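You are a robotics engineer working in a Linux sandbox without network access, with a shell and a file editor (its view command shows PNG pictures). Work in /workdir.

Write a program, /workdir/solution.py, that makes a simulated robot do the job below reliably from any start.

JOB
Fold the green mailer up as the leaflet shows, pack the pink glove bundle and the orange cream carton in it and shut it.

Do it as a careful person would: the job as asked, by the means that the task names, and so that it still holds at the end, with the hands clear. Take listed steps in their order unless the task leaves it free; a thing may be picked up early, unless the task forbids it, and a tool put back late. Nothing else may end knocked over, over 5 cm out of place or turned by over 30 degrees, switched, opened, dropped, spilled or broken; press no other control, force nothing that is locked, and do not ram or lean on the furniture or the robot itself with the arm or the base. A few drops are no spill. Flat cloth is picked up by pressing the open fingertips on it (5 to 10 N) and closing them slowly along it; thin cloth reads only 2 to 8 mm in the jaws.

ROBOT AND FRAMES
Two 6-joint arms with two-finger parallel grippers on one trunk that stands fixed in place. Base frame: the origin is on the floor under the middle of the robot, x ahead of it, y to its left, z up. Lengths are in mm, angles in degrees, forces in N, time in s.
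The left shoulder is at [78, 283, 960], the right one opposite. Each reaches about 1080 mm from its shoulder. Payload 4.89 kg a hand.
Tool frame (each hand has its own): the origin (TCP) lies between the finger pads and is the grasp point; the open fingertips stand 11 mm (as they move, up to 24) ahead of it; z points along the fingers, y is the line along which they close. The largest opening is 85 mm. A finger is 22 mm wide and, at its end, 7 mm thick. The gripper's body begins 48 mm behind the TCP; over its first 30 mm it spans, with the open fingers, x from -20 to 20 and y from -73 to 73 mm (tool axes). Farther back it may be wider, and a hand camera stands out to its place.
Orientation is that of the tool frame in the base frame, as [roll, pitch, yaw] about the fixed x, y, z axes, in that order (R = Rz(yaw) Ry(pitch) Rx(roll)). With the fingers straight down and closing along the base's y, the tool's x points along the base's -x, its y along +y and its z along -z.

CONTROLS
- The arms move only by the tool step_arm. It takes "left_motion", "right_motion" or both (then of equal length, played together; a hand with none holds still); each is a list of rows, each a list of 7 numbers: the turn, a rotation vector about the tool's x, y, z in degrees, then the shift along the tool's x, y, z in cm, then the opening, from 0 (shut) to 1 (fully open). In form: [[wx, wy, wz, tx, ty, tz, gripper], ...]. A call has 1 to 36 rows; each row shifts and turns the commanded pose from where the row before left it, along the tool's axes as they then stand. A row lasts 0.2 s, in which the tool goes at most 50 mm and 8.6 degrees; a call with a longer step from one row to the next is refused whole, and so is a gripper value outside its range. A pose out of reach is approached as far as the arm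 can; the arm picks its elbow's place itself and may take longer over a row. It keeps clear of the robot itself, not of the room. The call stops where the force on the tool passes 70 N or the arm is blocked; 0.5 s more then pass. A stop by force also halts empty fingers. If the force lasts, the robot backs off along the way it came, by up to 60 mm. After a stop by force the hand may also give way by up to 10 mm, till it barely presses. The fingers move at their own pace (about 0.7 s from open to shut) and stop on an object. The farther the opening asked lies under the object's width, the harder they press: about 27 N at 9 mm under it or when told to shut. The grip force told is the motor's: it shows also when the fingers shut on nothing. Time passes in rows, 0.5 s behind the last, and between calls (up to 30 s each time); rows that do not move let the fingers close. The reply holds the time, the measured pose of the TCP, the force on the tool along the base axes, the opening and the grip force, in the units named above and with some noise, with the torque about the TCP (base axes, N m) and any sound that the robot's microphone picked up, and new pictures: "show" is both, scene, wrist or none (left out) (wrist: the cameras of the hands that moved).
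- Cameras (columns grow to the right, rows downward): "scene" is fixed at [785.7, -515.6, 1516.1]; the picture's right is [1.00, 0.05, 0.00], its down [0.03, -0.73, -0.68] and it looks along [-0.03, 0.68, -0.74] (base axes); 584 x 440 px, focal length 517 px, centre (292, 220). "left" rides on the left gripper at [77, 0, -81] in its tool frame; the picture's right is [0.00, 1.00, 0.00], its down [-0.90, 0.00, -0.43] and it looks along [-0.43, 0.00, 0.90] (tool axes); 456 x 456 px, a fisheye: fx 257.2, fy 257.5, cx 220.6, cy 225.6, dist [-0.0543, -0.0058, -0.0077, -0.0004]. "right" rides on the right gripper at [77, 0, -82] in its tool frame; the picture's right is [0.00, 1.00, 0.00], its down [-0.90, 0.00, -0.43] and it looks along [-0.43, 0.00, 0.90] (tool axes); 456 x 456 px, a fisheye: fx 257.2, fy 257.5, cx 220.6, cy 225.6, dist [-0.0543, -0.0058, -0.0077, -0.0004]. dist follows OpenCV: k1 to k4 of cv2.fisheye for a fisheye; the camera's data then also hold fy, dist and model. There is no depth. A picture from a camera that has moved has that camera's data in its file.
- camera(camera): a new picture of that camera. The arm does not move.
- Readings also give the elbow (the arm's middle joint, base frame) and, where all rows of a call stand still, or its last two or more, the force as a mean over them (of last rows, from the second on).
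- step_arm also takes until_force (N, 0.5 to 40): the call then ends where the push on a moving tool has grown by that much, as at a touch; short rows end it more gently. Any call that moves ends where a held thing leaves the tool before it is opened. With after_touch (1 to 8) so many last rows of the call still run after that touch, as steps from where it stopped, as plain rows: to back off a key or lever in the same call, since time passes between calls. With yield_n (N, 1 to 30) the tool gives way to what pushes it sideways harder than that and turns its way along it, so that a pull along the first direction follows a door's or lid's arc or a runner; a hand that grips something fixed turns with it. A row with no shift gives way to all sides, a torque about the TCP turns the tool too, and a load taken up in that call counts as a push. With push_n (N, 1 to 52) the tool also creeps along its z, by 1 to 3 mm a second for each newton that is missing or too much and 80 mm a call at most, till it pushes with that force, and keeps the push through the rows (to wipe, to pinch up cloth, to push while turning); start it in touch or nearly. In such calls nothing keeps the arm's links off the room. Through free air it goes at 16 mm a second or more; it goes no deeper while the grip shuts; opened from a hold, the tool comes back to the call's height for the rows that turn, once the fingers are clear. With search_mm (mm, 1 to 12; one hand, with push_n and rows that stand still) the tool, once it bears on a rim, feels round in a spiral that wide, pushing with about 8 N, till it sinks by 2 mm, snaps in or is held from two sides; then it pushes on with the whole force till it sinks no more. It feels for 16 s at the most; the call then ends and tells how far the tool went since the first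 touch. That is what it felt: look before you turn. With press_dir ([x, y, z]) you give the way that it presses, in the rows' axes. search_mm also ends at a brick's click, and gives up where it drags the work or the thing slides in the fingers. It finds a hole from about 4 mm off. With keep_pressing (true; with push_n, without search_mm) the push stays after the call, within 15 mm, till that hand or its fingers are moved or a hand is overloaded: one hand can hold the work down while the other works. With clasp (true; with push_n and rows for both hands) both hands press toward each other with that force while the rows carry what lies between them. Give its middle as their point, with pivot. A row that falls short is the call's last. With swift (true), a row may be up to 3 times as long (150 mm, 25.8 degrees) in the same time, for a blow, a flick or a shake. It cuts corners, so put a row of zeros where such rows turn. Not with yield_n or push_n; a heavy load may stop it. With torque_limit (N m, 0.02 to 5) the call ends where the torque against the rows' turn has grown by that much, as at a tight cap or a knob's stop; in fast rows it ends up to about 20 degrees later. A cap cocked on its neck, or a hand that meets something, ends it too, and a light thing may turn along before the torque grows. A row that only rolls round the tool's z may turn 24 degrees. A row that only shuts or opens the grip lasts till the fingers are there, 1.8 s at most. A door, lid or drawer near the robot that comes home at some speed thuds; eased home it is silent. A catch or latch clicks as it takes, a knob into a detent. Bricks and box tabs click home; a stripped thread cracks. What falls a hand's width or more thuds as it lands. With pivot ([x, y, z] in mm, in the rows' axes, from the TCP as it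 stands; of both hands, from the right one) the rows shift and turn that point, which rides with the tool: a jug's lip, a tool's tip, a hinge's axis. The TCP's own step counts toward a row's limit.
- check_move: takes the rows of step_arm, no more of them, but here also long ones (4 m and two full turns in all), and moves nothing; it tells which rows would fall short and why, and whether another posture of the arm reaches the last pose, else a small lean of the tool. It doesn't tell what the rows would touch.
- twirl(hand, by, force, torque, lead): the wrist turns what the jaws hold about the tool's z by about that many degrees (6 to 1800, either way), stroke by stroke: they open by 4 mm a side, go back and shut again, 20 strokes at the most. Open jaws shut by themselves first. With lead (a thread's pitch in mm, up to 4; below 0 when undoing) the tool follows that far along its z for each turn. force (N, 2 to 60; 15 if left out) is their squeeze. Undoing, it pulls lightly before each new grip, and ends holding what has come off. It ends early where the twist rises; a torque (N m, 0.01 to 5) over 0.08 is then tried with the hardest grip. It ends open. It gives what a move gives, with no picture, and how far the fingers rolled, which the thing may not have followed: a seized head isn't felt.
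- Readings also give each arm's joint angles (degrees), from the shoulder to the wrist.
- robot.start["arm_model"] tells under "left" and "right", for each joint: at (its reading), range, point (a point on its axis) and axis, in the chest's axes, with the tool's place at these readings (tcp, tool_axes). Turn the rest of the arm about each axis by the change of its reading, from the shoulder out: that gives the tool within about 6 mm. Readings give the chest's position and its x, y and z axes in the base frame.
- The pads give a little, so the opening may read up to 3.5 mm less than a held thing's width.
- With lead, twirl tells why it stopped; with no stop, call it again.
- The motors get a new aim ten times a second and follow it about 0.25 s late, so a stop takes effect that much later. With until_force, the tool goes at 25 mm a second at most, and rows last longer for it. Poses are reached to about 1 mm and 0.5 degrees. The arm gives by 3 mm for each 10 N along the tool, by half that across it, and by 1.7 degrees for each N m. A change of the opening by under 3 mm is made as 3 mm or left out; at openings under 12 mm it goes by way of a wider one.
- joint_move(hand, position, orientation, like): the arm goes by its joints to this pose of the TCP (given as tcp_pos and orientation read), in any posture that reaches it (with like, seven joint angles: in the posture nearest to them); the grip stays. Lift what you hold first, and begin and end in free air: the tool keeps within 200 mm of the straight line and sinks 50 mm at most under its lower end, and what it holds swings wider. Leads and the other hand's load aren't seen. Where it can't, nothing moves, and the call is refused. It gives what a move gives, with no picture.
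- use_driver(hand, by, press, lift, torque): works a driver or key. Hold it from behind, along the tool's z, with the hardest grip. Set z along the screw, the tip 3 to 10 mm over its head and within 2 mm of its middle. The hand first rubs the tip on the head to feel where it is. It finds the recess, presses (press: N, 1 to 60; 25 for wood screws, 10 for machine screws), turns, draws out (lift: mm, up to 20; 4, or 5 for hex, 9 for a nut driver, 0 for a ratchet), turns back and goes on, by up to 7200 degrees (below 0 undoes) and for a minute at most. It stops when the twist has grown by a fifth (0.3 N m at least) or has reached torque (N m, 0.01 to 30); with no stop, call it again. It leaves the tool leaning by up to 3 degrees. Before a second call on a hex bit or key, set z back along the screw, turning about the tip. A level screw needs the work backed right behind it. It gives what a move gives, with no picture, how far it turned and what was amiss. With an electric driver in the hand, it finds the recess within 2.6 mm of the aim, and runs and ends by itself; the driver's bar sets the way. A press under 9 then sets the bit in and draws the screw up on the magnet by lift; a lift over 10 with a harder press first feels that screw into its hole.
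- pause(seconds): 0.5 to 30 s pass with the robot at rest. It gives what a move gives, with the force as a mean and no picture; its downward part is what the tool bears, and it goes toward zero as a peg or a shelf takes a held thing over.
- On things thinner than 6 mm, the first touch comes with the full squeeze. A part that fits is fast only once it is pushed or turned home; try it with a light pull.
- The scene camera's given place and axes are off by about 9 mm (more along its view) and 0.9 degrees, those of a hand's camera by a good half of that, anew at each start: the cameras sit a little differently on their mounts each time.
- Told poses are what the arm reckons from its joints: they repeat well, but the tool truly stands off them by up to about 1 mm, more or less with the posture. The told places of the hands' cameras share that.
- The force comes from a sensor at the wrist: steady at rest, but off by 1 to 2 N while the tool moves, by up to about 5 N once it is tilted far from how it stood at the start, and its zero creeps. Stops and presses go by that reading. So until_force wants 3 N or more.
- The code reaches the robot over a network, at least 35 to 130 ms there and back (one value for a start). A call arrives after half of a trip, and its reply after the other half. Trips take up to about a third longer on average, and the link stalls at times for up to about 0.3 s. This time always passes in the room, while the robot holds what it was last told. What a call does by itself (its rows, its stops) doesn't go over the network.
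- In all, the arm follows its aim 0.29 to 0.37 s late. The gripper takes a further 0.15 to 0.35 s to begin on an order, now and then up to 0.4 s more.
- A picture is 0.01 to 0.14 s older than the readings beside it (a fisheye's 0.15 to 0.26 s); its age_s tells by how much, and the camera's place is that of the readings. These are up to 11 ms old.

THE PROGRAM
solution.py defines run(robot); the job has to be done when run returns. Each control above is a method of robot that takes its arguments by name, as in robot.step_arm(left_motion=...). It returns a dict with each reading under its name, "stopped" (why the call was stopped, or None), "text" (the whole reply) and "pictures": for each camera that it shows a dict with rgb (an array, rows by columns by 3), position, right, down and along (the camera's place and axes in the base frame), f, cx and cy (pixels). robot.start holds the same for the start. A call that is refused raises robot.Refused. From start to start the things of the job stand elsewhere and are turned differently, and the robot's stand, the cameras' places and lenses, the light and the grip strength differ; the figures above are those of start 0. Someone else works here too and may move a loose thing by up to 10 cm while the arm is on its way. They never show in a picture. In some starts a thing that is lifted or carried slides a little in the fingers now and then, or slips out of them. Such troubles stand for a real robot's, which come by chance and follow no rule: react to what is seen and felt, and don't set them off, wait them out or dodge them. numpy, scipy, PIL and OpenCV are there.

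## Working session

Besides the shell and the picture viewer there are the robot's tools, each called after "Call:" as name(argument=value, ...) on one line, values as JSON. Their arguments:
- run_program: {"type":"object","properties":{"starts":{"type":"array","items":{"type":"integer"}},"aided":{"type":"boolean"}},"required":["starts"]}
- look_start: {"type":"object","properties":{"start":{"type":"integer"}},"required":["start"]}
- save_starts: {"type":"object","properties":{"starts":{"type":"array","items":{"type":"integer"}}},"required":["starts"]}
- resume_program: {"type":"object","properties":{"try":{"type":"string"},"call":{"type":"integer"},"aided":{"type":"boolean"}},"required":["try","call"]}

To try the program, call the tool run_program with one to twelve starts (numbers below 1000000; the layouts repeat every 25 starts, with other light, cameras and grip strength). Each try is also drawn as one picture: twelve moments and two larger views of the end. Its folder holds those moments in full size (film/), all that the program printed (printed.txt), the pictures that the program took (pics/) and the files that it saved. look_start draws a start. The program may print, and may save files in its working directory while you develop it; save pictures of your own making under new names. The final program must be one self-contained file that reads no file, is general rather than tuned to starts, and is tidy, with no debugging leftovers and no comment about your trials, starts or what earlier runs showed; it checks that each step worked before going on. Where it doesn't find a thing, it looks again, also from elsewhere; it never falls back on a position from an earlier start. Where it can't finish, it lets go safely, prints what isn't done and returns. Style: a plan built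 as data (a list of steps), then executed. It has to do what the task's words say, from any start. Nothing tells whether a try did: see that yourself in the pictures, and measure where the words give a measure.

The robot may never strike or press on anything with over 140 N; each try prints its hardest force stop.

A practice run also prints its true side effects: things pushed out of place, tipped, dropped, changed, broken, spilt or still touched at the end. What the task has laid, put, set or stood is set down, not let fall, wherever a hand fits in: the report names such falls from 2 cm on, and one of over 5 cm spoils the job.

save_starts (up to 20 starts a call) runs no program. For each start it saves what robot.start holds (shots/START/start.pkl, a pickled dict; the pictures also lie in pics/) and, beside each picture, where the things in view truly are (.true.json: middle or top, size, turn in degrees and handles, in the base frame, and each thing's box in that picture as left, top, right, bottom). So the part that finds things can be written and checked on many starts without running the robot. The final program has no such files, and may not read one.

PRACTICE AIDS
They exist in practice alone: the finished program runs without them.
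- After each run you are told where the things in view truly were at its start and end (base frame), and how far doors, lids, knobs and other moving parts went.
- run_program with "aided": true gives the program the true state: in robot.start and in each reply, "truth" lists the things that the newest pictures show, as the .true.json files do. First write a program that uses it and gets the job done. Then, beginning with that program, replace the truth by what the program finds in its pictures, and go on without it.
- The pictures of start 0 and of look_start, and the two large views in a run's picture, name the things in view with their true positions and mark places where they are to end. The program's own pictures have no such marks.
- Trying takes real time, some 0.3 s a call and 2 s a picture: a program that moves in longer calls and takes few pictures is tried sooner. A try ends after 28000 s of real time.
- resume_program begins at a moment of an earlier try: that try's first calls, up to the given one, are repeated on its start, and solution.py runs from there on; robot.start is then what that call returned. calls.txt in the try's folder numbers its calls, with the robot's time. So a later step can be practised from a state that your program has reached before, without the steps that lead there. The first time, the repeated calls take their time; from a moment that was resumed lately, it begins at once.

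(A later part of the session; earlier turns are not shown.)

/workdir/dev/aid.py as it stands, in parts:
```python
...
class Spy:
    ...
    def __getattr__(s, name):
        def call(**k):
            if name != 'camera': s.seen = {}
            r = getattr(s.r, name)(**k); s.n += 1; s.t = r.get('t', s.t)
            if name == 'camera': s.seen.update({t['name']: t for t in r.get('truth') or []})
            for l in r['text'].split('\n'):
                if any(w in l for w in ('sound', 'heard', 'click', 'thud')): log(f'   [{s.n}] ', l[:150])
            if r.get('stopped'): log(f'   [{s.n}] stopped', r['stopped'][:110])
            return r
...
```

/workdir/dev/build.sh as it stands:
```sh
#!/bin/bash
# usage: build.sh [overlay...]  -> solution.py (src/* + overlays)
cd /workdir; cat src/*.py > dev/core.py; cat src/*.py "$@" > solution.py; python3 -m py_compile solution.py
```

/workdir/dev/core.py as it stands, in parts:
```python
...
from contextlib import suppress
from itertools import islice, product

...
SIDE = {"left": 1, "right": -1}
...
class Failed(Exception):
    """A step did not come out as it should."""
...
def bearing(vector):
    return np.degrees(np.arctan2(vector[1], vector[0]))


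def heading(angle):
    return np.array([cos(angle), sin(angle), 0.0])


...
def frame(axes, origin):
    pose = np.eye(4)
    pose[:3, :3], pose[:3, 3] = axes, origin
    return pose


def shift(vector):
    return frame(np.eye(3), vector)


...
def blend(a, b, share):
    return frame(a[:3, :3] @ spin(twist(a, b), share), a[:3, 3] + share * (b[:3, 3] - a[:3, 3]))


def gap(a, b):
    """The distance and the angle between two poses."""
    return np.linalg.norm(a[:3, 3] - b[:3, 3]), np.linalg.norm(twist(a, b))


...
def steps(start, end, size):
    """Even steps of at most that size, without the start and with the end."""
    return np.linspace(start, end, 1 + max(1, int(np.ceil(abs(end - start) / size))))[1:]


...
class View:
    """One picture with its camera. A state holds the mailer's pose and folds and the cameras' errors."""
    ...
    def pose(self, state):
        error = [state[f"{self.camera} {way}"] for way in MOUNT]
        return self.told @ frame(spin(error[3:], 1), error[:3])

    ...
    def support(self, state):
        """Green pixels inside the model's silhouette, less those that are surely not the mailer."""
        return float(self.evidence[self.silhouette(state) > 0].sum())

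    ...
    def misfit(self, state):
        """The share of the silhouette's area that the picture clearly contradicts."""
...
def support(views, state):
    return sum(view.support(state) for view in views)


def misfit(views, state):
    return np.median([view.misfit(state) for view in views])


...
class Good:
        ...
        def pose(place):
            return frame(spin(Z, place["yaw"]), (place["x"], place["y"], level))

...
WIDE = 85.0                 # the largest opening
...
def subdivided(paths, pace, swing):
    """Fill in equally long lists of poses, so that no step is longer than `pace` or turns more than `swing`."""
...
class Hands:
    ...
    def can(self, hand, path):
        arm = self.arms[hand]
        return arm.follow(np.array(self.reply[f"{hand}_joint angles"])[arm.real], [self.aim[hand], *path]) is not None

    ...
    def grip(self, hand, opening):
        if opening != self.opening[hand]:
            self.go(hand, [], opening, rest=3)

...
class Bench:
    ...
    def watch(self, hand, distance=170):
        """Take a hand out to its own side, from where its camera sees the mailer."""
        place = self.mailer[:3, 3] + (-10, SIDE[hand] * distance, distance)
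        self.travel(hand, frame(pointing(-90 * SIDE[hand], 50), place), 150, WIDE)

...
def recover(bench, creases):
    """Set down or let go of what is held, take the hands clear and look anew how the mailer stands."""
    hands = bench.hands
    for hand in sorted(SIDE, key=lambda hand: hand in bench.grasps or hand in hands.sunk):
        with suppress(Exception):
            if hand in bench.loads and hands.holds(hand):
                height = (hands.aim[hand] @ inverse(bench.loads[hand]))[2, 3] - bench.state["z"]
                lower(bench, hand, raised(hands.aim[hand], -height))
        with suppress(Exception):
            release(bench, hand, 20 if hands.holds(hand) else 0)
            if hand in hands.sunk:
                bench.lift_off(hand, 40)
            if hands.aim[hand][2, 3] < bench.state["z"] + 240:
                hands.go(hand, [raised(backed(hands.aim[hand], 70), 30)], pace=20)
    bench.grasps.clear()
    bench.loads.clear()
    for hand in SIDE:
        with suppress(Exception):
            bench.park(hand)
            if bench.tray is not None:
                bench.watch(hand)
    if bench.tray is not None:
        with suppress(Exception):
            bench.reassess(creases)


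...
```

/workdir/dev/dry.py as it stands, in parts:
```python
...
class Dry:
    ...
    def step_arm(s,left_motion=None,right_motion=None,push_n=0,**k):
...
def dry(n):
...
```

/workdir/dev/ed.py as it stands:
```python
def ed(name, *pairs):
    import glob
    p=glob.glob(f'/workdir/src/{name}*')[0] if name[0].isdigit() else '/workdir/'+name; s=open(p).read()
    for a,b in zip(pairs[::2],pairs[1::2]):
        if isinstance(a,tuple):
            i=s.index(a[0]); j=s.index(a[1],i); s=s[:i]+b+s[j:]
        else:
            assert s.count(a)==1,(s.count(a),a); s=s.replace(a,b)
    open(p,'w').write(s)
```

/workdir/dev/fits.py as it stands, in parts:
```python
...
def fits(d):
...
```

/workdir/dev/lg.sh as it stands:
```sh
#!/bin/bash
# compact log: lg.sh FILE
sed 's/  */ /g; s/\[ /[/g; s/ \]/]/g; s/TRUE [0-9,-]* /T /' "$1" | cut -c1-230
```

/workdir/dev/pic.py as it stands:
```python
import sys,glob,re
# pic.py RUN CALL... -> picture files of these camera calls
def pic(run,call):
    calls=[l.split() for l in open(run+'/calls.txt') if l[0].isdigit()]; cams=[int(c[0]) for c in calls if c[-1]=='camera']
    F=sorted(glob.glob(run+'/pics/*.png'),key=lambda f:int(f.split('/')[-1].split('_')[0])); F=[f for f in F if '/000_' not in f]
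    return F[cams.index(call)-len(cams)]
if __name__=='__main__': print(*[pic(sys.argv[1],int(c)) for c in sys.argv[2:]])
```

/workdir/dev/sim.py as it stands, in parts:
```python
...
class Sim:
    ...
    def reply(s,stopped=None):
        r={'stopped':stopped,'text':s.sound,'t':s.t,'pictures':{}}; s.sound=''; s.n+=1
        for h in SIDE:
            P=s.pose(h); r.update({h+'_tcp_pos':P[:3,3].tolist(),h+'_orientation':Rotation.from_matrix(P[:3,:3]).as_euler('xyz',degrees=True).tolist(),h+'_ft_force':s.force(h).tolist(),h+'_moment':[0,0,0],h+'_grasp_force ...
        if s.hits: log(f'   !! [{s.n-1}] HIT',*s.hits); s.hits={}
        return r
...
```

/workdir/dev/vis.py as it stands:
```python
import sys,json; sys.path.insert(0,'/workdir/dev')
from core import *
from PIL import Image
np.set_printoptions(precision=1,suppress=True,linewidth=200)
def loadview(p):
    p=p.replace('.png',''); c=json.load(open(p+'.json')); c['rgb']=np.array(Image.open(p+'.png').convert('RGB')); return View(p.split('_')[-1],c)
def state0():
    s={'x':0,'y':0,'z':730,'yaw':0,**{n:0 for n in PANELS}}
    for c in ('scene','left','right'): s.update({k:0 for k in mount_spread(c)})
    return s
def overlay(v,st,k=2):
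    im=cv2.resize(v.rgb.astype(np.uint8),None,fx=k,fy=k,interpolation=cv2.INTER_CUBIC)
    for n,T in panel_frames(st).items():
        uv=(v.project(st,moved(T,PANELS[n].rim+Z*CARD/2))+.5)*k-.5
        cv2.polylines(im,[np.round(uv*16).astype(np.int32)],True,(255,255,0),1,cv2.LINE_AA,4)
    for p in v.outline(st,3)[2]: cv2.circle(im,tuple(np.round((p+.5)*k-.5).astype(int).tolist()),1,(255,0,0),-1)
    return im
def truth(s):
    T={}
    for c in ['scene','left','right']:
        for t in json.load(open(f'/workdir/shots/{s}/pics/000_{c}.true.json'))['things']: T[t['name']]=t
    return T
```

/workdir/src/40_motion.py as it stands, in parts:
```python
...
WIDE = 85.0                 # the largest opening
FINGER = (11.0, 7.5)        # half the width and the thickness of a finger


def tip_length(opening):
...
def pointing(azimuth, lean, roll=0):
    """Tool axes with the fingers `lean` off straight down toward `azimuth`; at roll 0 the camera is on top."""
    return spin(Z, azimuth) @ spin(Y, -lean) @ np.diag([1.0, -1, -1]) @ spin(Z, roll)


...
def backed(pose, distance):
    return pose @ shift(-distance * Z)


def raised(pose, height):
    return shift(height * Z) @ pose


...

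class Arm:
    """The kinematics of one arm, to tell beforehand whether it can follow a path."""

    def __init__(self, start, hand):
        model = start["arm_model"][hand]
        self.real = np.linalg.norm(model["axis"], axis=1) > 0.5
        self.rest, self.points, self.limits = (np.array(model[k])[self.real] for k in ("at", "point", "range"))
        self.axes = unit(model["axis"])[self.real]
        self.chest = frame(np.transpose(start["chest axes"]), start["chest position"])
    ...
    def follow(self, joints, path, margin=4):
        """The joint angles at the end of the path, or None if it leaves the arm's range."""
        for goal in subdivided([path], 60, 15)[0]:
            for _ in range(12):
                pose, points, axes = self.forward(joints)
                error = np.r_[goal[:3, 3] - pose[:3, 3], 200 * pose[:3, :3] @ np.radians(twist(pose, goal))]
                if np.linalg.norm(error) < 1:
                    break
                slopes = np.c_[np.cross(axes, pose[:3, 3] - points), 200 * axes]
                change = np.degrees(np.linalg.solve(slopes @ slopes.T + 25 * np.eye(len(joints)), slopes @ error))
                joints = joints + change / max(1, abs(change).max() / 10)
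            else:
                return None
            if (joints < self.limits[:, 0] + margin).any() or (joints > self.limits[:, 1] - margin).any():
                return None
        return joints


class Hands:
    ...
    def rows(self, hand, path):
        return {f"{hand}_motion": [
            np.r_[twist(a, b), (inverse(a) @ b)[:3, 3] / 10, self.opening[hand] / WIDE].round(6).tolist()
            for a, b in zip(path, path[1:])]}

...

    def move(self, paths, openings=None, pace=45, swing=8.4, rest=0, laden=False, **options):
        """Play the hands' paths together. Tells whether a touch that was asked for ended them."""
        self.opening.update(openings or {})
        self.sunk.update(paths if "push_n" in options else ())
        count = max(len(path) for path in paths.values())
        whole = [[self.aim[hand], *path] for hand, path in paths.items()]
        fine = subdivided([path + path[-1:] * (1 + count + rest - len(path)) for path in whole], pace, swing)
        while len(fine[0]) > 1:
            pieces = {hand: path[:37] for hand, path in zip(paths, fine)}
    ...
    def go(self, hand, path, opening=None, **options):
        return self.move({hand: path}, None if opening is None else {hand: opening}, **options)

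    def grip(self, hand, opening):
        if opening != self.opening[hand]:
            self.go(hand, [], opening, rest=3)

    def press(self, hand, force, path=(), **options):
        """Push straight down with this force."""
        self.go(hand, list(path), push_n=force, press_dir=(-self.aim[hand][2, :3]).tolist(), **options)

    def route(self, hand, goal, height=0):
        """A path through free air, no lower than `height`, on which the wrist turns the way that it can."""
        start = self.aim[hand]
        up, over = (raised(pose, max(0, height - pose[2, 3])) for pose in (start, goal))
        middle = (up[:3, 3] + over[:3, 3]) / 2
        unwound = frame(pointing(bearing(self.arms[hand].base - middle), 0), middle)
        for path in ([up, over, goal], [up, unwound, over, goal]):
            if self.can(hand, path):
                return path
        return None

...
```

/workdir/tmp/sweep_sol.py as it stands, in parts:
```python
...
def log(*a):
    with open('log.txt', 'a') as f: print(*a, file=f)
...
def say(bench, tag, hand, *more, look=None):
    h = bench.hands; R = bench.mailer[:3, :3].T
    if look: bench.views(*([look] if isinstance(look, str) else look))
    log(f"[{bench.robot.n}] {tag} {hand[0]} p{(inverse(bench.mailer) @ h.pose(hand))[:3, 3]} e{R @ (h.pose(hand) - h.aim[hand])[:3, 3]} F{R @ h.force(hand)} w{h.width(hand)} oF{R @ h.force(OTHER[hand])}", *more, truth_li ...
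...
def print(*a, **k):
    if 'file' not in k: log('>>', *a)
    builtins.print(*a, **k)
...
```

```bash
cd /workdir; cat dev/fits.py | head -30; cat > dev/ear_eval.py <<'EOF'
import sys,pickle,re; sys.path.insert(0,'dev')
from core import *
from pic import pic
import json
from PIL import Image
def load(run):
    out={}
    with open(run+'/fits.pkl','rb') as f:
        while True:
            try: n,cams,s=pickle.load(f); out[n]=s
            except EOFError: return out
def views(run,n):
    V=[]
    for k,c in zip((n-2,n-1,n),('scene','left','right')):
        p=pic(run,k); d=json.load(open(p[:-4]+'.json')); d['rgb']=np.array(Image.open(p).convert('RGB')); V.append(View(c,d))
    return V
if __name__=='__main__':
  for run in sys.argv[1:]:
    F=load(run); row=[]
    for l in open(run+'/log.txt'):
        m=re.match(r'\[(\d+)\] (\w+ \w+ (ear|wing)) pushed',l)
        if not m: continue
        n=int(m[1]); name=m[2]; t=''.join(w[0] for w in name.split())
        for k in (max(k for k in F if k<n),min(k for k in F if k>n)):
            V=views(run,k); s={**F[k],name:90}
            b=max(({**s,name:a} for a in range(-30,91,10)),key=lambda t:support(V,t))
            t+=f" {b[name]}/{support(V,b)-support(V,s):.0f}/{1000*sum(v.misfit(s)-v.misfit(b) for v in V):.0f}"
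        row.append(t)
    print(run[-3:],' | '.join(row))
EOF
python3 dev/ear_eval.py runs/035*
```

```text
# usage: fits.py RUNDIR [call numbers...] -> tmp/a.png overlay of the program's fits
import sys,glob,pickle; sys.path.insert(0,'/workdir/dev')
from vis import *
def records(p):
    out=[]
    with open(p,'rb') as f:
        while True:
            try: out.append(pickle.load(f))
            except EOFError: return out
def fits(d):
    P=[(p,np.array(json.load(open(p[:-4]+'.json'))['position'])) for p in sorted(glob.glob(d+'/pics/*.png'))]
    out=[]
    for n,cams,st in records(d+'/fits.pkl'):
        hand=[(c,[p for p,pos in P if p.endswith(c+'.png') and np.linalg.norm(pos-T[:3,3])<.06][-1]) for c,T in cams if c!='scene']
        num=lambda p:int(p.split('/')[-1].split('_')[0])
        sc=[p for p,_ in P if p.endswith('scene.png')]
        sc=min(sc,key=lambda p:abs(num(p)-(num(hand[0][1])-1 if cams[0][0]=='scene' else num(hand[-1][1])+2)))
        out.append((n,[sc]+[p for c,p in hand],st))
    return out
if __name__=='__main__':
    ims=[]
    for n,ps,st in fits(sys.argv[1]):
        if len(sys.argv)>2 and str(n) not in sys.argv[2:]: continue
        for p in ps:
            v=loadview(p); k=1.5 if v.camera=='scene' else 1.15; im=overlay(v,st,k)
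            if v.camera=='scene':
                u,w=(v.project(st,mailer_frame(st)[:3,3]+40*Z)*k).astype(int); u=np.clip(u,262,im.shape[1]-262); w=np.clip(w,262,im.shape[0]-262); im=im[w-262:w+262,u-262:u+262]
            im=im[:524,:524].copy(); cv2.putText(im,f'{n} '+p.split('/')[-1],(4,14),0,.45,(255,255,255)); ims.append(im)
    ims+=[ims[0]*0]*(-len(ims)%3)
    Image.fromarray(np.vstack([np.hstack(ims[i:i+3]) for i in range(0,len(ims),3)])).save('/workdir/tmp/a.png')
103 rbe 0/415/10 40/0/0 | lfe 0/486/15 90/0/0 | rfe 0/497/11 50/0/0 | lbe 0/522/12 40/0/0 | rlw 0/3523/156 90/0/0 | llw 0/4708/298 90/0/0
106 rbe 0/563/11 40/0/0 | lfe 0/675/19 90/0/0 | rfe -10/1059/49 70/0/0 | lbe 0/772/15 50/0/0 | rlw 0/3892/128 90/0/0 | llw 10/5900/301 90/0/0
107 rbe 0/1101/30 90/0/0 | lfe -10/794/17 40/0/0 | rfe -10/949/18 70/0/0 | lbe 0/1426/37 90/0/0 | rlw 0/5143/239 90/0/0 | llw 0/6276/310 90/0/0
108 rbe 0/459/10 40/0/0 | rbe 40/0/0 40/0/0 | lfe -10/594/13 90/0/0 | rfe -10/1186/51 50/0/0 | lbe 0/698/15 50/0/0 | rlw 0/3794/150 90/0/0 | llw 10/5049/280 90/0/0
109 rbe 0/388/10 40/0/0 | lfe -10/676/16 90/0/0 | rfe -10/781/49 50/0/0 | lbe 0/568/13 40/0/0 | lbe 40/0/0 50/0/0 | rlw 0/3495/197 90/0/0 | llw 10/4823/275 90/0/0
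111 rbe 0/499/11 40/0/0 | lfe -10/865/20 90/0/0 | rfe -10/1263/58 50/0/0 | lbe 0/591/13 40/0/0 | rlw 0/3208/93 90/0/0 | llw 0/4899/277 90/0/0
112 rbe 0/721/26 90/0/0 | lfe -10/488/11 40/0/0 | rfe -10/777/12 40/0/0 | lbe 0/1204/34 90/0/0 | rlw 0/5233/323 90/0/0 | llw 0/5869/291 90/0/0
t66 rbe 0/429/11 40/0/0 | lfe -10/806/15 90/0/0 | rfe -10/826/15 50/0/0 | lbe 0/646/14 40/0/0 | rlw 0/4004/151 90/0/0 | llw 10/5470/355 90/0/0
```

```bash
cd /workdir; PYTHONPATH=dev python3 - <<'EOF'
from ed import ed
ed('50','if support(self.seen, best) > support(self.seen, self.state) + 200:','if support(self.seen, best) > max(support(self.seen, before), support(self.seen, self.state)) + 200:')
ed('60','''pace=14, rest=1)
        hands.grip(hand, WIDE)
''','''pace=14, rest=1)
        views = bench.views("scene", *SIDE)
        say(bench, "raised", hand, [support(views, {**bench.state, outer: a}) for a in (0, 60)], look=hand)
        if support(views, {**bench.state, outer: 60}) < support(views, {**bench.state, outer: 0}):
            raise Failed(f"the {hand} wall did not rise with the finger")
        hands.grip(hand, WIDE)
''')
ed('40','''        for path in ([up, over, goal], [up, unwound, over, goal]):
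            if self.can(hand, path):
                return path
''','''        drawn_in = [shift(90 * heading(bearing(self.arms[hand].base - pose[:3, 3]))) @ pose for pose in (up, over)]
        for first, last, between in product((up, drawn_in[0]), (over, drawn_in[1]), ([], [unwound])):
            if self.can(hand, path := [first, *between, last, goal]):
                return path
''','for goal in subdivided([path], 60, 15)[0]:','for goal in subdivided([path], 60, 15)[0][1:]:')
EOF
grep -n 'short' runs/035_start106/calls.txt | head -3; sed -n 309,315p runs/035_start106/calls.txt; grep -n 'travel(\|route(\|reaches(' src/*.py | cut -c1-170
```

```text
309 580.3 s step_arm
310 582.0 s step_arm
311 583.3 s step_arm
312 585.0 s step_arm
313 588.5 s step_arm
314 592.0 s step_arm
315 592.1 s camera
src/40_motion.py:165:    def route(self, hand, goal, height=0):
src/40_motion.py:177:    def travel(self, hand, goal, height=0, opening=None, **options):
src/40_motion.py:178:        path = self.route(hand, goal, height)
src/50_bench.py:112:            if wrist[0] > 100 and np.hypot(*wrist[:2]) > 260 and self.reaches(hand, [pose]):
src/50_bench.py:117:    def travel(self, hand, goal, height=0, opening=None, **options):
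src/50_bench.py:118:        self.hands.travel(hand, goal, self.state["z"] + height, opening, **options)
src/50_bench.py:123:            self.travel(hand, goal(), height, opening)
src/50_bench.py:128:    def reaches(self, hand, path):
src/50_bench.py:129:        route = self.hands.route(hand, path[0])
src/50_bench.py:143:        self.travel(hand, frame(pointing(-90 * SIDE[hand], 50), place), 150, WIDE)
src/50_bench.py:146:        self.travel(hand, frame(pointing(180, 0), self.hands.arms[hand].base + (380, 0, 40)), 250, WIDE)
src/60_steps.py:19:            bench.travel(hand, pose, 130, WIDE)
src/60_steps.py:87:        route = hands.route(hand, shift(-38 * bench.mailer[:3, 0]) @ under, bench.state["z"] + 100)
src/60_steps.py:141:    bench.travel(hand, shift(s * 45 * bench.mailer[:3, 1]) @ under, 130, opening)
src/60_steps.py:201:    bench.travel(hand, shift(s * 60 * bench.mailer[:3, 1]) @ pushing(start), 150, 0)
src/60_steps.py:221:        if bench.reaches(hand, [frame(upright, moved(bench.mailer, (0, -s * 20, 130)))]):
src/60_steps.py:242:            bench.travel(hand, outward @ raising(start), 150, 0)
src/60_steps.py:253:        bench.travel(hand, backed(righting(45, 45, WIDE), 70), 150, WIDE)
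src/60_steps.py:324:    bench.travel(hand, raised(path[0], 30), 250, opening)
src/70_packing.py:15:            bench.travel(hand, lookout, 260, WIDE)
src/70_packing.py:31:        if bench.reaches(hand, [shift(8 * unit(way)) @ raised(grasp, 45), grasp]):
src/70_packing.py:43:    bench.travel(hand, raised(tips, 30), CARRY + 30, 0)
src/70_packing.py:66:        if bench.reaches(hand, [raised(tips_on(spot, Z, axes), height) for height in (CARRY, 0)]):
src/70_packing.py:85:        bench.travel(hand, hover, 260 if crossing else 120, good.width + 24)
src/70_packing.py:99:    bench.travel(hand, raised(grasp, 30))
src/70_packing.py:136:            if goal[:3, 2] @ spot[:3, 0] > -0.01 and bench.reaches(hand, [raised(goal, 45), goal]):
src/70_packing.py:137:                bench.travel(hand, raised(goal, 45), pace=25, laden=True)
src/70_packing.py:152:    return path if held[2, 2] < -0.999 and bench.reaches(hand, [*path, beyond]) else None
src/70_packing.py:165:    bench.hands.travel(hand, path[0], path[0][2, 3], pace=25, laden=True)
src/70_packing.py:205:            bench.travel(hand, frame(axes, moved(bench.mailer, (-80, 0, CARRY + 30))), 150, 12)
```

```bash
cd /workdir; PYTHONPATH=dev python3 - <<'EOF'
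from ed import ed
s=open('src/40_motion.py').read()
a=s.index('        start = self.aim[hand]\n        up, over'); b=s.index('        return None\n\n    def travel')
s=s[:a]+'''        start, base = self.aim[hand], self.arms[hand].base

        def over(pose, slope=0):    # a stretched arm has to draw in as it rises
            return shift(max(0, height - pose[2, 3]) * (Z + slope * heading(bearing(base - pose[:3, 3])))) @ pose

        middle = (over(start) + over(goal))[:3, 3] / 2
        unwound = frame(pointing(bearing(base - middle), 0), middle)
        for slope, between in product((0, 0.6), ([], [unwound])):
            if self.can(hand, path := [over(start, slope), *between, over(goal, slope), goal]):
                return path
'''+s[b:]
s=s.replace('''        for goal in subdivided([path], 60, 15)[0][1:]:
''','''        for goal in dropwhile(lambda pose: np.allclose(pose, path[0]), subdivided([path], 60, 15)[0]):
''')
open('src/40_motion.py','w').write(s)
ed('10','import islice, product','import dropwhile, islice, product')
ed('80','''            if hands.aim[hand][2, 3] < bench.state["z"] + 240:
                hands.go(hand, [raised(backed(hands.aim[hand], 70), 30)], pace=20)
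''','''            retreat = [raised(backed(hands.aim[hand], 70), 30)]
            if hands.aim[hand][2, 3] < bench.state["z"] + 240 and hands.can(hand, retreat):
                hands.go(hand, retreat, pace=20)
''')
s=open('dev/aid.py').read()
s=s.replace("('sound', 'heard', 'click', 'thud')): log(f'   [{s.n}] ', l[:150])","('sound', 'heard', 'click', 'thud', 'short', 'reach')) and name != 'check_move': log(f'   [{s.n}] ', l[:250])")
open('dev/aid.py','w').write(s)
EOF
python3 dev/snap.py runs/035_start106 292; cat > tmp/dbg.py <<'EOF'
FIRST=13
old_recover=recover
def recover(bench, creases):
    h=bench.hands; old_recover(bench, creases)
    p=h.aim['right']; b=h.arms['right'].base
    far=frame(p[:3,:3], b+(700,0,40))
    h.go('right',[far])
    for d in (820,835,850,865,880,895):
        with suppress(Failed): h.go('right',[frame(p[:3,:3], b+(d,0,40))])
        say(bench,f'far {d}','right')
    h.go('right',[far]); say(bench,'back','right'); h.aim['right']=h.pose('right'); bench.watch('right')
EOF
dev/build.sh dev/aid.py tmp/snap.py tmp/dbg.py
```

```text
(no output)
```

Call:
resume_program(try="035_start106", call=292, aided=true)

```text
start 106: the program ran to its end; ended at 765 s after 157 calls; force stops 0; side effects: none; picture: runs/036_start106/film.png
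truly, at the start (base frame, mm): green mailer middle [665.0, 158.0, 731.0], turned -61.0 degrees; pink glove bundle middle [915.0, -111.0, 743.0], turned -45.0 degrees; green mailer inside top [669.0, 160.0, 733.0], turned -61.0 degrees; orange cream carton middle [1014.0, -12.0, 743.0], turned -45.0 degrees; green mailer left back ear middle [689.0, 296.0, 731.0], turned to 0.0 degrees (shut 90.0, open 0.0); green mailer left inner wall middle [575.0, 324.0, 731.0], turned to 0.0 degrees (shut 90.0, open 0.0); green mailer left lid wing middle [771.0, 330.0, 731.0], turned to 0.0 degrees (shut 90.0, open 0.0); green mailer left wall top middle [591.0, 294.0, 731.0], turned to 0.0 degrees (shut 90.0, open 0.0); green mailer left outer wall middle [608.0, 264.0, 731.0], turned to -0.0 degrees (shut 90.0, open 0.0); green mailer back wall middle [743.0, 200.0, 731.0], turned to -0.0 degrees (shut 90.0, open 0.0); green mailer right front ear middle [642.0, 20.0, 731.0], turned to -0.0 degrees (shut 90.0, open 0.0); green mailer lid middle [819.0, 242.0, 731.0], turned to -0.0 degrees (shut 90.0, open 0.0); green mailer left front ear middle [537.0, 213.0, 731.0], turned to -0.0 degrees (shut 90.0, open 0.0); green mailer right inner wall middle [756.0, -8.0, 731.0], turned to 0.0 degrees (shut 90.0, open 0.0); green mailer tuck flap middle [891.0, 281.0, 731.0], turned to -0.0 degrees (shut 90.0, open 0.0); green mailer right wall top middle [739.0, 22.0, 731.0], turned to 0.0 degrees (shut 90.0, open 0.0)
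truly, at the end (base frame, mm): green mailer right wall top middle [645.0, 74.0, 794.0], turned to 93.2 degrees (shut 90.0, open 0.0); green mailer left wall top middle [654.0, 244.0, 794.0], turned to 92.4 degrees (shut 90.0, open 0.0); green mailer right outer wall middle [644.0, 71.0, 763.0], turned to 89.6 degrees (shut 90.0, open 0.0); green mailer right lid wing middle [646.0, 83.0, 769.0], turned to 91.6 degrees (shut 90.0, open 0.0); green mailer left outer wall middle [654.0, 248.0, 763.0], turned to 89.6 degrees (shut 90.0, open 0.0); green mailer left lid wing middle [655.0, 236.0, 769.0], turned to 89.0 degrees (shut 90.0, open 0.0); green mailer right inner wall middle [645.0, 78.0, 763.0], turned to 86.1 degrees (shut 90.0, open 0.0); green mailer left inner wall middle [654.0, 240.0, 763.0], turned to 86.9 degrees (shut 90.0, open 0.0); green mailer lid middle [650.0, 159.0, 792.0], turned to 91.2 degrees (shut 90.0, open 0.0); green mailer front wall middle [593.0, 162.0, 763.0], turned to 89.3 degrees (shut 90.0, open 0.0); green mailer back wall middle [705.0, 156.0, 763.0], turned to 91.1 degrees (shut 90.0, open 0.0); small blue tray middle [965.0, -61.0, 734.0], turned -45.0 degrees; mailer leaflet middle [1011.0, 489.0, 863.0], turned -42.0 degrees
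truly, parts that move: green mailer left back ear turns from 90 (shut) to 0 (open) degrees: 0 at the start, -1.7 to 151.8 on the way, 89.5 at the end; green mailer left inner wall turns from 90 (shut) to 0 (open) degrees: 0 at the start, 0 to 110.1 on the way, 86.9 at the end; green mailer left lid wing turns from 90 (shut) to 0 (open) degrees: 0 at the start, 0 to 149.3 on the way, 89 at the end; green mailer left wall top turns from 90 (shut) to 0 (open) degrees: 0 at the start, 0 to 93.9 on the way, 92.4 at the end; green mailer left outer wall turns from 90 (shut) to 0 (open) degrees: -0 at the start, -0 to 90.7 on the way, 89.6 at the end; green mailer back wall turns from 90 (shut) to 0 (open) degrees: -0 at the start, -0 to 135.6 on the way, 91.1 at the end; green mailer right front ear turns from 90 (shut) to 0 (open) degrees: -0 at the start, -17.9 to 161.7 on the way, 89.5 at the end; green mailer lid turns from 90 (shut) to 0 (open) degrees: -0 at the start, -43.6 to 91.2 on the way, 91.2 at the end
Could not pack the pink glove bundle: what the hand held has slipped out
The mailer is folded, packed and shut.
```

```bash
cd /workdir; dev/lg.sh runs/036*/log.txt | grep -v seen | sed -E 's/ [po]\([^)]*\)//g; s/oF.*//' | head -40
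```

```text
[298] found r p[-1. -169.3 170.6] e[-0.7 0.7 0.6] F[0.5 -0.2 -0.7] w85.3 
[302] close look 0.89 r p[277.4 -252.4 73.8] e[-0.6 -0.4 -0.7] F[-0. 0.3 0.2] w76.4 
[305] gripped r p[284.9 -254.7 29.3] e[-0.7 -0.3 -0.2] F[0.2 0.2 0.5] w52.1 
 [306] stopped stopped in row 3 (right hand): the held thing left the tool; the commanded pose is now the measured one
XX [306] move:592<go:604<pick:1320<fetch:1399<pack:1413 [-19.7 168. 169.] [285.3 -254.7 70.]
>> Could not pack the pink glove bundle: what the hand held has slipped out
[317] far 820 r p[267.3 -566.4 270.4] e[-1. -0.4 -0.1] F[0.5 -0.2 -0.8] w85.3 
[318] far 835 r p[282.6 -565. 270.7] e[-0.7 0.1 0.2] F[0.7 -0.4 -0.4] w85.3 
[319] far 850 r p[297.1 -564.5 270.2] e[-1.2 -0.4 -0.3] F[0.3 0.2 -0.3] w85.3 
[320] far 865 r p[312.9 -563.2 270.3] e[-0.3 0.1 -0.2] F[0.1 -0.5 -0.7] w85.3 
 [321] right hand out of reach, approached as far as the arm can: row 1 (row 1: joint 3 at its end (1 is at the shoulder); short by 13.0 mm and 0.0 degrees)
[321] far 880 r p[315.2 -562.7 269.7] e[-13. -0.3 -0.8] F[0.2 -0.4 -0.7] w85.3 
 [322] right hand out of reach, approached as far as the arm can: row 1 (row 1: joint 3 at its end (1 is at the shoulder); short by 13.0 mm and 0.0 degrees)
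[322] far 895 r p[316.4 -562.1 269.4] e[0. 0. 0.] F[0.2 -0.4 -1.1] w85.3 
[323] back r p[148.8 -573.3 270.3] e[0.3 -0.3 -0.2] F[0.6 -0.7 -0.7] w85.3 
[330] found r p[-0.6 -170.3 169.6] e[-0.8 -0.1 -0.4] F[0.2 -0.4 -0.6] w85.3 
[334] close look 0.90 r p[278.5 -253.4 74.1] e[-0.7 -0.2 -0.4] F[-0.1 0.4 0.1] w76.4 
[337] close look 0.90 r p[286.9 -255.4 74.6] e[-0.2 -0.2 0.1] F[0.5 0.3 0.3] w76.4 
[340] gripped r p[287.6 -255.3 29.7] e[-0.5 0.2 0.2] F[0.6 -0.2 0.8] w52.1 
 [351] stopped stopped in row 8 (right hand): the force on the tool changed by as much as was asked; the commanded pose now l
[352] down r p[-0.2 -1.4 39.5] e[0. 0. 0.] F[0.1 0.2 0.1] w52.1 
[362] found r p[-3.4 -170.9 170.2] e[-1.1 -0.3 0.2] F[0.2 -0.4 -0.9] w85.3 
== [362] t=651 #13 pack the pink glove bundle
[368] found r p[-3.3 -170.8 170.2] e[-1.1 -0.3 0.2] F[0.2 -0.4 -0.9] w85.3 
[372] close look 0.91 r p[356. -162.1 78.2] e[0.1 0.7 3.1] F[-0.2 -0.1 -0.9] w64.5 
[375] close look 0.95 r p[367. -156.3 78.6] e[-0.7 1. 3.5] F[-0.5 0.5 0.] w64.5 
[379] gripped r p[362.3 -162.7 32.9] e[-0.6 0.1 2.8] F[-0.8 0.1 0.6] w39.3 
 [383] stopped stopped in row 10 (right hand): the force on the tool changed by as much as was asked; the commanded pose now 
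[384] down r p[108.4 -212.8 28.9] e[0. 0. 0.] F[-0.1 0.3 0.1] w39.3 
[392] found r p[105.2 -213.6 109.6] e[-0.1 -0.1 -0.3] F[-0.2 0.6 -0.8] w59.2 
[396] close look 0.97 r p[120.2 -198.2 72.6] e[0.1 0.3 -0.6] F[0.6 0.3 -0.1] w64.5 
[400] gripped r p[120.1 -199.8 28.6] e[0.3 0. 0.4] F[-0.4 -0. 1.4] w39.3 
 [411] stopped stopped in row 10 (right hand): the force on the tool changed by as much as was asked; the commanded pose now 
[412] down r p[0.4 -1.1 49.5] e[0. 0. 0.] F[0.9 0.4 0.6] w39.3 
[422] found r p[1.4 -169.7 171.2] e[0.2 0.8 1.2] F[0.5 0.4 -0.6] w85.3 
== [422] t=717 #14 pack the orange cream carton
[431] holding r p[-8.8 -101.8 81.2] e[0. 0. 0.] F[0.4 0.3 20.3] w60.5 
 [434] stopped stopped in row 6 (left hand): the held thing left the tool; the commanded pose is now the measured one
[436] lid 88 l p[-43.5 -0.2 91.9] e[0.1 -0.2 0.5] F[0.6 1.7 1.8] w38.0 
[438] pressed l p[-44.1 -0.1 85.3] e[0. 0. 0.] F[0.6 1.9 6.8] w38.0 
```

```bash
cd /workdir; grep -E '\] [a-z0-9 .]+ l p' runs/030_start41/log.txt | sed -E 's/  */ /g; s/ p\[[^]]*\]//; s/ w[0-9].*//' | tr '\n' ';' | cut -c1-1500; echo; for r in runs/03[05]*; do echo -n "${r: -3}: "; grep -E '\] (found|flap) ' $r/log.txt | sed -E 's/.*\] (found|flap) (.) p.* e\[([^]]*)\].*/\2 \3/; s/  */ /g' | tr '\n' '|'; echo; done; grep -h 'commanded pose now l' runs/036*/printed.txt runs/036*/calls.txt | head -2
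```

```text
[39] holding l e[0. 0. 0.] F[-5.2 7. 30.7];[80] back 90 l e[ 0.3 -0. 0.6] F[1.9 0. 0.1];[82] pinched l e[ 1.1 -0.9 1.3] F[ 2.4 -1.9 1.6];[86] back 137 l e[0.6 0.8 2.4] F[-0.9 0.8 4.6];[117] left front ear pushed l e[ 1. 0.2 -0.1] F[1.7 0.6 0.4];[133] pinched l e[0.6 0.1 0.4] F[0.8 0.8 0.9];[163] left back ear pushed l e[-0.6 1.1 -0.7] F[-1.1 2.7 -1.3];[181] squeeze l e[0.4 0.3 0.5] F[ 0.3 -2.3 2.9];[186] pressed l e[0. 0. 0.] F[-1.4 -1.2 33.7];[202] pinched l e[ 0.3 -0. 0.4] F[ 0.9 0.6 -0.3];[209] tipped l e[ 0.4 -0.8 0.3] F[ 1.5 -0.6 0.7];[255] left lid wing pushed l e[ 0. -0.6 0.2] F[-2.2 3.7 -1. ];[280] pinched l e[ 0.1 -1. 0.7] F[0.3 0.1 2. ];[283] flap l e[-0.6 -0.9 1.9] F[-2.9 2.2 1.6];

t27: l -0.2 -0.1 2.2|r -0.2 -0.1 -0.1|r -0. 0.5 0.6|r -0. 0.5 0.6|r -0.9 -0.1 -0.4|r 0.3 0. 0.9|
t29: l -0.1 0.3 1.1|r -0.2 -0. 0.6|r 0.1 -0.2 0.2|r -0.7 -0.6 0.4|r -0.7 -0.6 0.4|r 0.6 -0.7 -0.4|r -0.8 -0.3 -0.1|
t30: l 0.3 0.2 1.2|r -0.5 -0.4 0.1|r 0.1 0.6 0.1|r 0.2 0.8 1. |r 0.2 0.8 1. |r -0.8 -0.4 -0.4|r -0.5 -0.5 -0.2|
t35: r 0.2 0.3 2.1|r -0.1 0.4 -0. |r -0.3 -0.3 0.4|r -0.3 -0.3 0.4|r 0.1 -0.5 0.1|
t41: l -0.6 -0.9 1.9|r 0. -0.3 0.8|r -0.5 -0.1 -0.3|r -0.1 -0.2 -0.2|r -0.5 0. -0. |r -0.5 0. -0. |r 0. -0.2 -0.1|r -0.5 1. -0. |r -0.4 -0.1 -0.1|
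t46: r -1. 0.1 2.5|r 0.4 -0.2 -0.9|r -1.2 -0.4 0.1|r -1.2 -0.4 0.1|r 0.8 -0.1 1.1|
103: l -0. 0.7 2. |r 0.5 0.6 0.1|r 0.5 0.5 1. |r 0.5 0.5 1. |r -0.1 -0.2 -0.3|r 1.8 0.2 -0.2|
106: l 0.1 0.3 1.8|r -0.6 0.6 0.7|r -1.8 -0.7 -10.6|r -0.1 -0.4 -0.4|r -0.2 0.2 -0.2|
107: l -1. -0.4 1.8|r 0. 0.8 0.3|r 0. -0.1 -0.4|r -0.5 -0.5 -0.6|r -0.5 -0.5 -0.6|r 0. -0.1 -0.3|r 0.3 -0.3 0.1|
108: l -0.4 0.7 1.3|r 0.1 0.1 -0. |r -1. 1. 1.1|r -1. 1. 1.1|r 0. 0. -0.3|r -0. 0.4 0.7|
109: l -0. -1.1 1.6|r 0. -0.3 -0.7|r -0.7 -0.5 1. |r -0.7 -0.5 1. |r 0.2 -0.3 -0.3|r 1.8 -0.7 -0.5|
111: l 0.6 -0.7 1. |r 0.5 0.3 -0.9|r 0.2 -0.1 0.2|r 0.2 -0.1 0.2|r 0.1 0.2 0.4|r -0.1 0.7 0.2|
112: r -0.8 0.3 2. |r 0.4 0.9 -1.1|r 0.7 0.3 -0.1|r 0.7 0.3 -0.1|r -0.2 0.2 0. |
t66: l -0. -0.8 2.4|r -0.6 0.6 0.4|r -0.9 -0. -0.5|r -0.7 0.7 0.4|r -0.7 0.7 0.4|r -0. 0.1 -0.5|r 0.6 1. 0.9|
```

```bash
cd /workdir; grep -n '\.move(\|subdivided(' src/*.py dev/dry.py dev/sim.py dev/aid.py | cut -c1-140; grep -n 'Hands\.\|Bench\.\|def ' dev/dry.py | cut -c1-140
```

```text
src/40_motion.py:36:def subdivided(paths, pace, swing):
src/40_motion.py:69:        for goal in dropwhile(lambda pose: np.allclose(pose, path[0]), subdivided([path], 60, 15)[0]):
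src/40_motion.py:127:        fine = subdivided([path + path[-1:] * (1 + count + rest - len(path)) for path in whole], pace, swing)
src/40_motion.py:145:                fine = subdivided([[self.aim[hand], *path[row:]] for hand, path in zip(paths, fine)], pace, swing)
src/40_motion.py:155:        return self.move({hand: path}, None if opening is None else {hand: opening}, **options)
src/60_steps.py:128:    path = [raised(pose @ held, 3) for pose in subdivided([[bench.mailer, goal]], 20, 5)[0]]
dev/dry.py:7:    P=subdivided([path],20,5)[0]; L=arm.limits; 
5:EDGE=json.load(open('/workdir/dev/edges.json')); core.say=lambda *a,**k:None; Bench.note=lambda *a:None
6:def why(arm,q,path):
15:    def __init__(s,n):
18:    def flag(s,k,v):
22:    def pause(s,seconds): pass
23:    def check_move(s,**k): return {'text':''}
24:    def step_arm(s,left_motion=None,right_motion=None,push_n=0,**k):
43:def dry(n):
49:        def project(s,st,p): return p
50:        def sample(s,im,p):
53:    def survey(b):
61:    def measure(*f):
65:    def rel(b,h,sp):
68:    def nud(b,h,p,ax,ch): nudge(b,h,p,ax,ch); G.update({g:ch@P for g,P in G.items() if P[2,3]>731}); told.append('drag')
69:    def trav(self,h,goal,height=0,opening=None,**o):
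73:    core.release=rel; core.nudge=nud; Hands.travel=trav
78:TRAV=Hands.travel
```

```bash
cd /workdir; PYTHONPATH=dev python3 - <<'EOF'
s=open('src/40_motion.py').read()
a=s.index('def subdivided('); b=s.index('class Arm:')
s=s[:a]+'''def subdivided(path, pace, swing):
    """Fill in a list of poses, so that no step is longer than `pace` or turns more than `swing`."""
    fine = [path[0]]
    for a, b in zip(path, path[1:]):
        size = max(np.divide(gap(a, b), (pace, swing)))
        fine += [blend(a, b, share) for share in steps(0, 1, 1 / max(size - 1e-6, 1))]
    return fine


'''+s[b:]
s=s.replace('subdivided([path], 60, 15)[0]','subdivided(path, 60, 15)')
a=s.index('    def move(self, paths'); b=s.index('    def grip(self')
s=s[:a]+'''    def go(self, hand, path, opening=None, pace=45, swing=8.4, rest=0, laden=False, **options):
        """Move through these poses and stand still for `rest` rows. Tells whether a touch that was asked for ended it."""
        if opening is not None:
            self.opening[hand] = opening
        if "push_n" in options:
            self.sunk.add(hand)
        path = [self.aim[hand], *path]
        path = subdivided(path + path[-1:] * rest, pace, swing)
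        while len(path) > 1:
            piece = path[:MOST_ROWS + 1]
            self.reply = self.robot.step_arm(**self.rows(hand, piece), **options)
            self.heard += self.reply["text"]
            stopped = self.reply["stopped"] or ""
            astray = hand not in self.sunk and max(gap(piece[-1], self.pose(hand))) > 15
            arrived = not (stopped or astray or hand in self.sunk or "out of reach" in self.reply["text"])
            self.aim[hand] = piece[-1] if arrived else self.pose(hand)
            if "push_n" not in options and piece[-1][2, 3] - piece[0][2, 3] > 25:
                self.sunk.discard(hand)
            if "left the tool" in stopped:
                if laden:
                    raise Failed("what the hand held has slipped out")
                row = int(re.search(r"\\d+|$", stopped).group() or 1)
                path = subdivided([self.aim[hand], *path[row:]], pace, swing)
            elif stopped and "until_force" in options:
                return True
            elif stopped or astray:
                raise Failed(stopped or f"the {hand} hand fell short of its aim")
            else:
                path = path[MOST_ROWS:]
        return False

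'''+s[b:]
s=s.replace('''FINGER = (11.0, 7.5)        # half the width and the thickness of a finger
''','''FINGER = (11.0, 7.5)        # half the width and the thickness of a finger
MOST_ROWS = 36              # in one call
''').replace('self.go(hand, list(path), push_n','self.go(hand, path, push_n')
open('src/40_motion.py','w').write(s)
from ed import ed
ed('60','subdivided([[bench.mailer, goal]], 20, 5)[0]','subdivided([bench.mailer, goal], 20, 5)')
d=open('dev/dry.py').read().replace('subdivided([path],20,5)[0]','subdivided(path,20,5)').replace('core.say=lambda *a,**k:None;','core.say=lambda *a,**k:None; core.support=lambda *a:0;')
open('dev/dry.py','w').write(d)
EOF
dev/build.sh dev/aid.py; timeout 570 python3 dev/dry.py 2>&1 | sed -E 's/#[0-9]+.low=[0-9]+@[a-z_]+:[0-9]+//g' | cut -c1-150
```

```text
0 (645,164 i136) p:r0 o:r38 (spot 125,110) o:r0 | 
1 (695,221 i112) p:r30 (spot 103,107) p:r0 drag o:r38 (spot 96,98) o:r0 |   
2 (645,164 i136) p:r0 o:r38 (spot 128,106) o:r0 |  #13relbow=14@pick:1292
3 (623,149 i160) p:r0 o:r38 (spot 222,103) o:r0 | 
4 (643,166 i136) drag p:r38 (spot 125,113) p:r0 o:r38 (spot 125,113) o:r0 | 
5 (643,166 i136) drag p:r38 (spot 114,103) p:r0 o:r15 (spot 114,103) o:r0 | 
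6 (644,165 i136) p:r0 o:r38 (spot 129,106) o:r0 |  #13relbow=14@pick:1292
7 (630,143 i160) p:r0 o:r30 (spot 136,104) o:r0 | 
8 (642,167 i136) p:r0 o:r38 (spot 135,114) o:r0 |  #13relbow=10@pick:1292
9 (626,146 i160) p:r0 o:r30 (spot 169,117) o:r0 | 
10 (496,-4 i160) p:r0 o:r0 | #1lplate=48@raise_front_wall:957 
11 (646,163 i136) p:r0 o:r38 (spot 139,102) o:r0 |  #13relbow=15@pick:1292
12 (546,-13 i160) p:r0 o:r0 | #1lplate=69@raise_front_wall:957 
13 (593,109 i160) p:r0 o:r15 (spot 179,107) o:r0 | 
14 (646,162 i136) p:r0 o:r30 (spot 100,104) o:r0 |  #14relbow=16@pick:1292
15 (628,144 i160) p:r0 o:r15 (spot 126,106) o:r0 |  #14relbow=17@pick:1292
16 (661,185 i112) p:r15 (spot 96,92) p:r0 o:r38 (spot 96,92) o:r0 |   
17 (663,253 i112) p:r15 (spot 91,85) p:r0 drag o:r38 (spot 86,80) o:r0 |   
18 (625,147 i160) p:r0 o:r30 (spot 154,109) o:r0 | 
19 (644,165 i136) p:r0 o:r38 (spot 129,106) o:r0 |  #13relbow=14@pick:1292
20 (647,162 i136) p:r0 o:r30 (spot 103,110) o:r0 |  #14relbow=17@pick:1292
21 (596,4 i160) p:r0 o:r0 | 
22 (496,-18 i160) p:r0 o:r0 | #1lplate=50@raise_front_wall:957 
23 (625,147 i160) p:r0 o:r30 (spot 181,109) o:r0 | 
24 (546,-5 i160) p:r0 o:r0 | #1lplate=63@raise_front_wall:957 
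```

```bash
cd /workdir; dev/build.sh dev/aid.py; rm -rf bak/src_ctx7b; cp -r src bak/src_ctx7b
```

```text
(no output)
```

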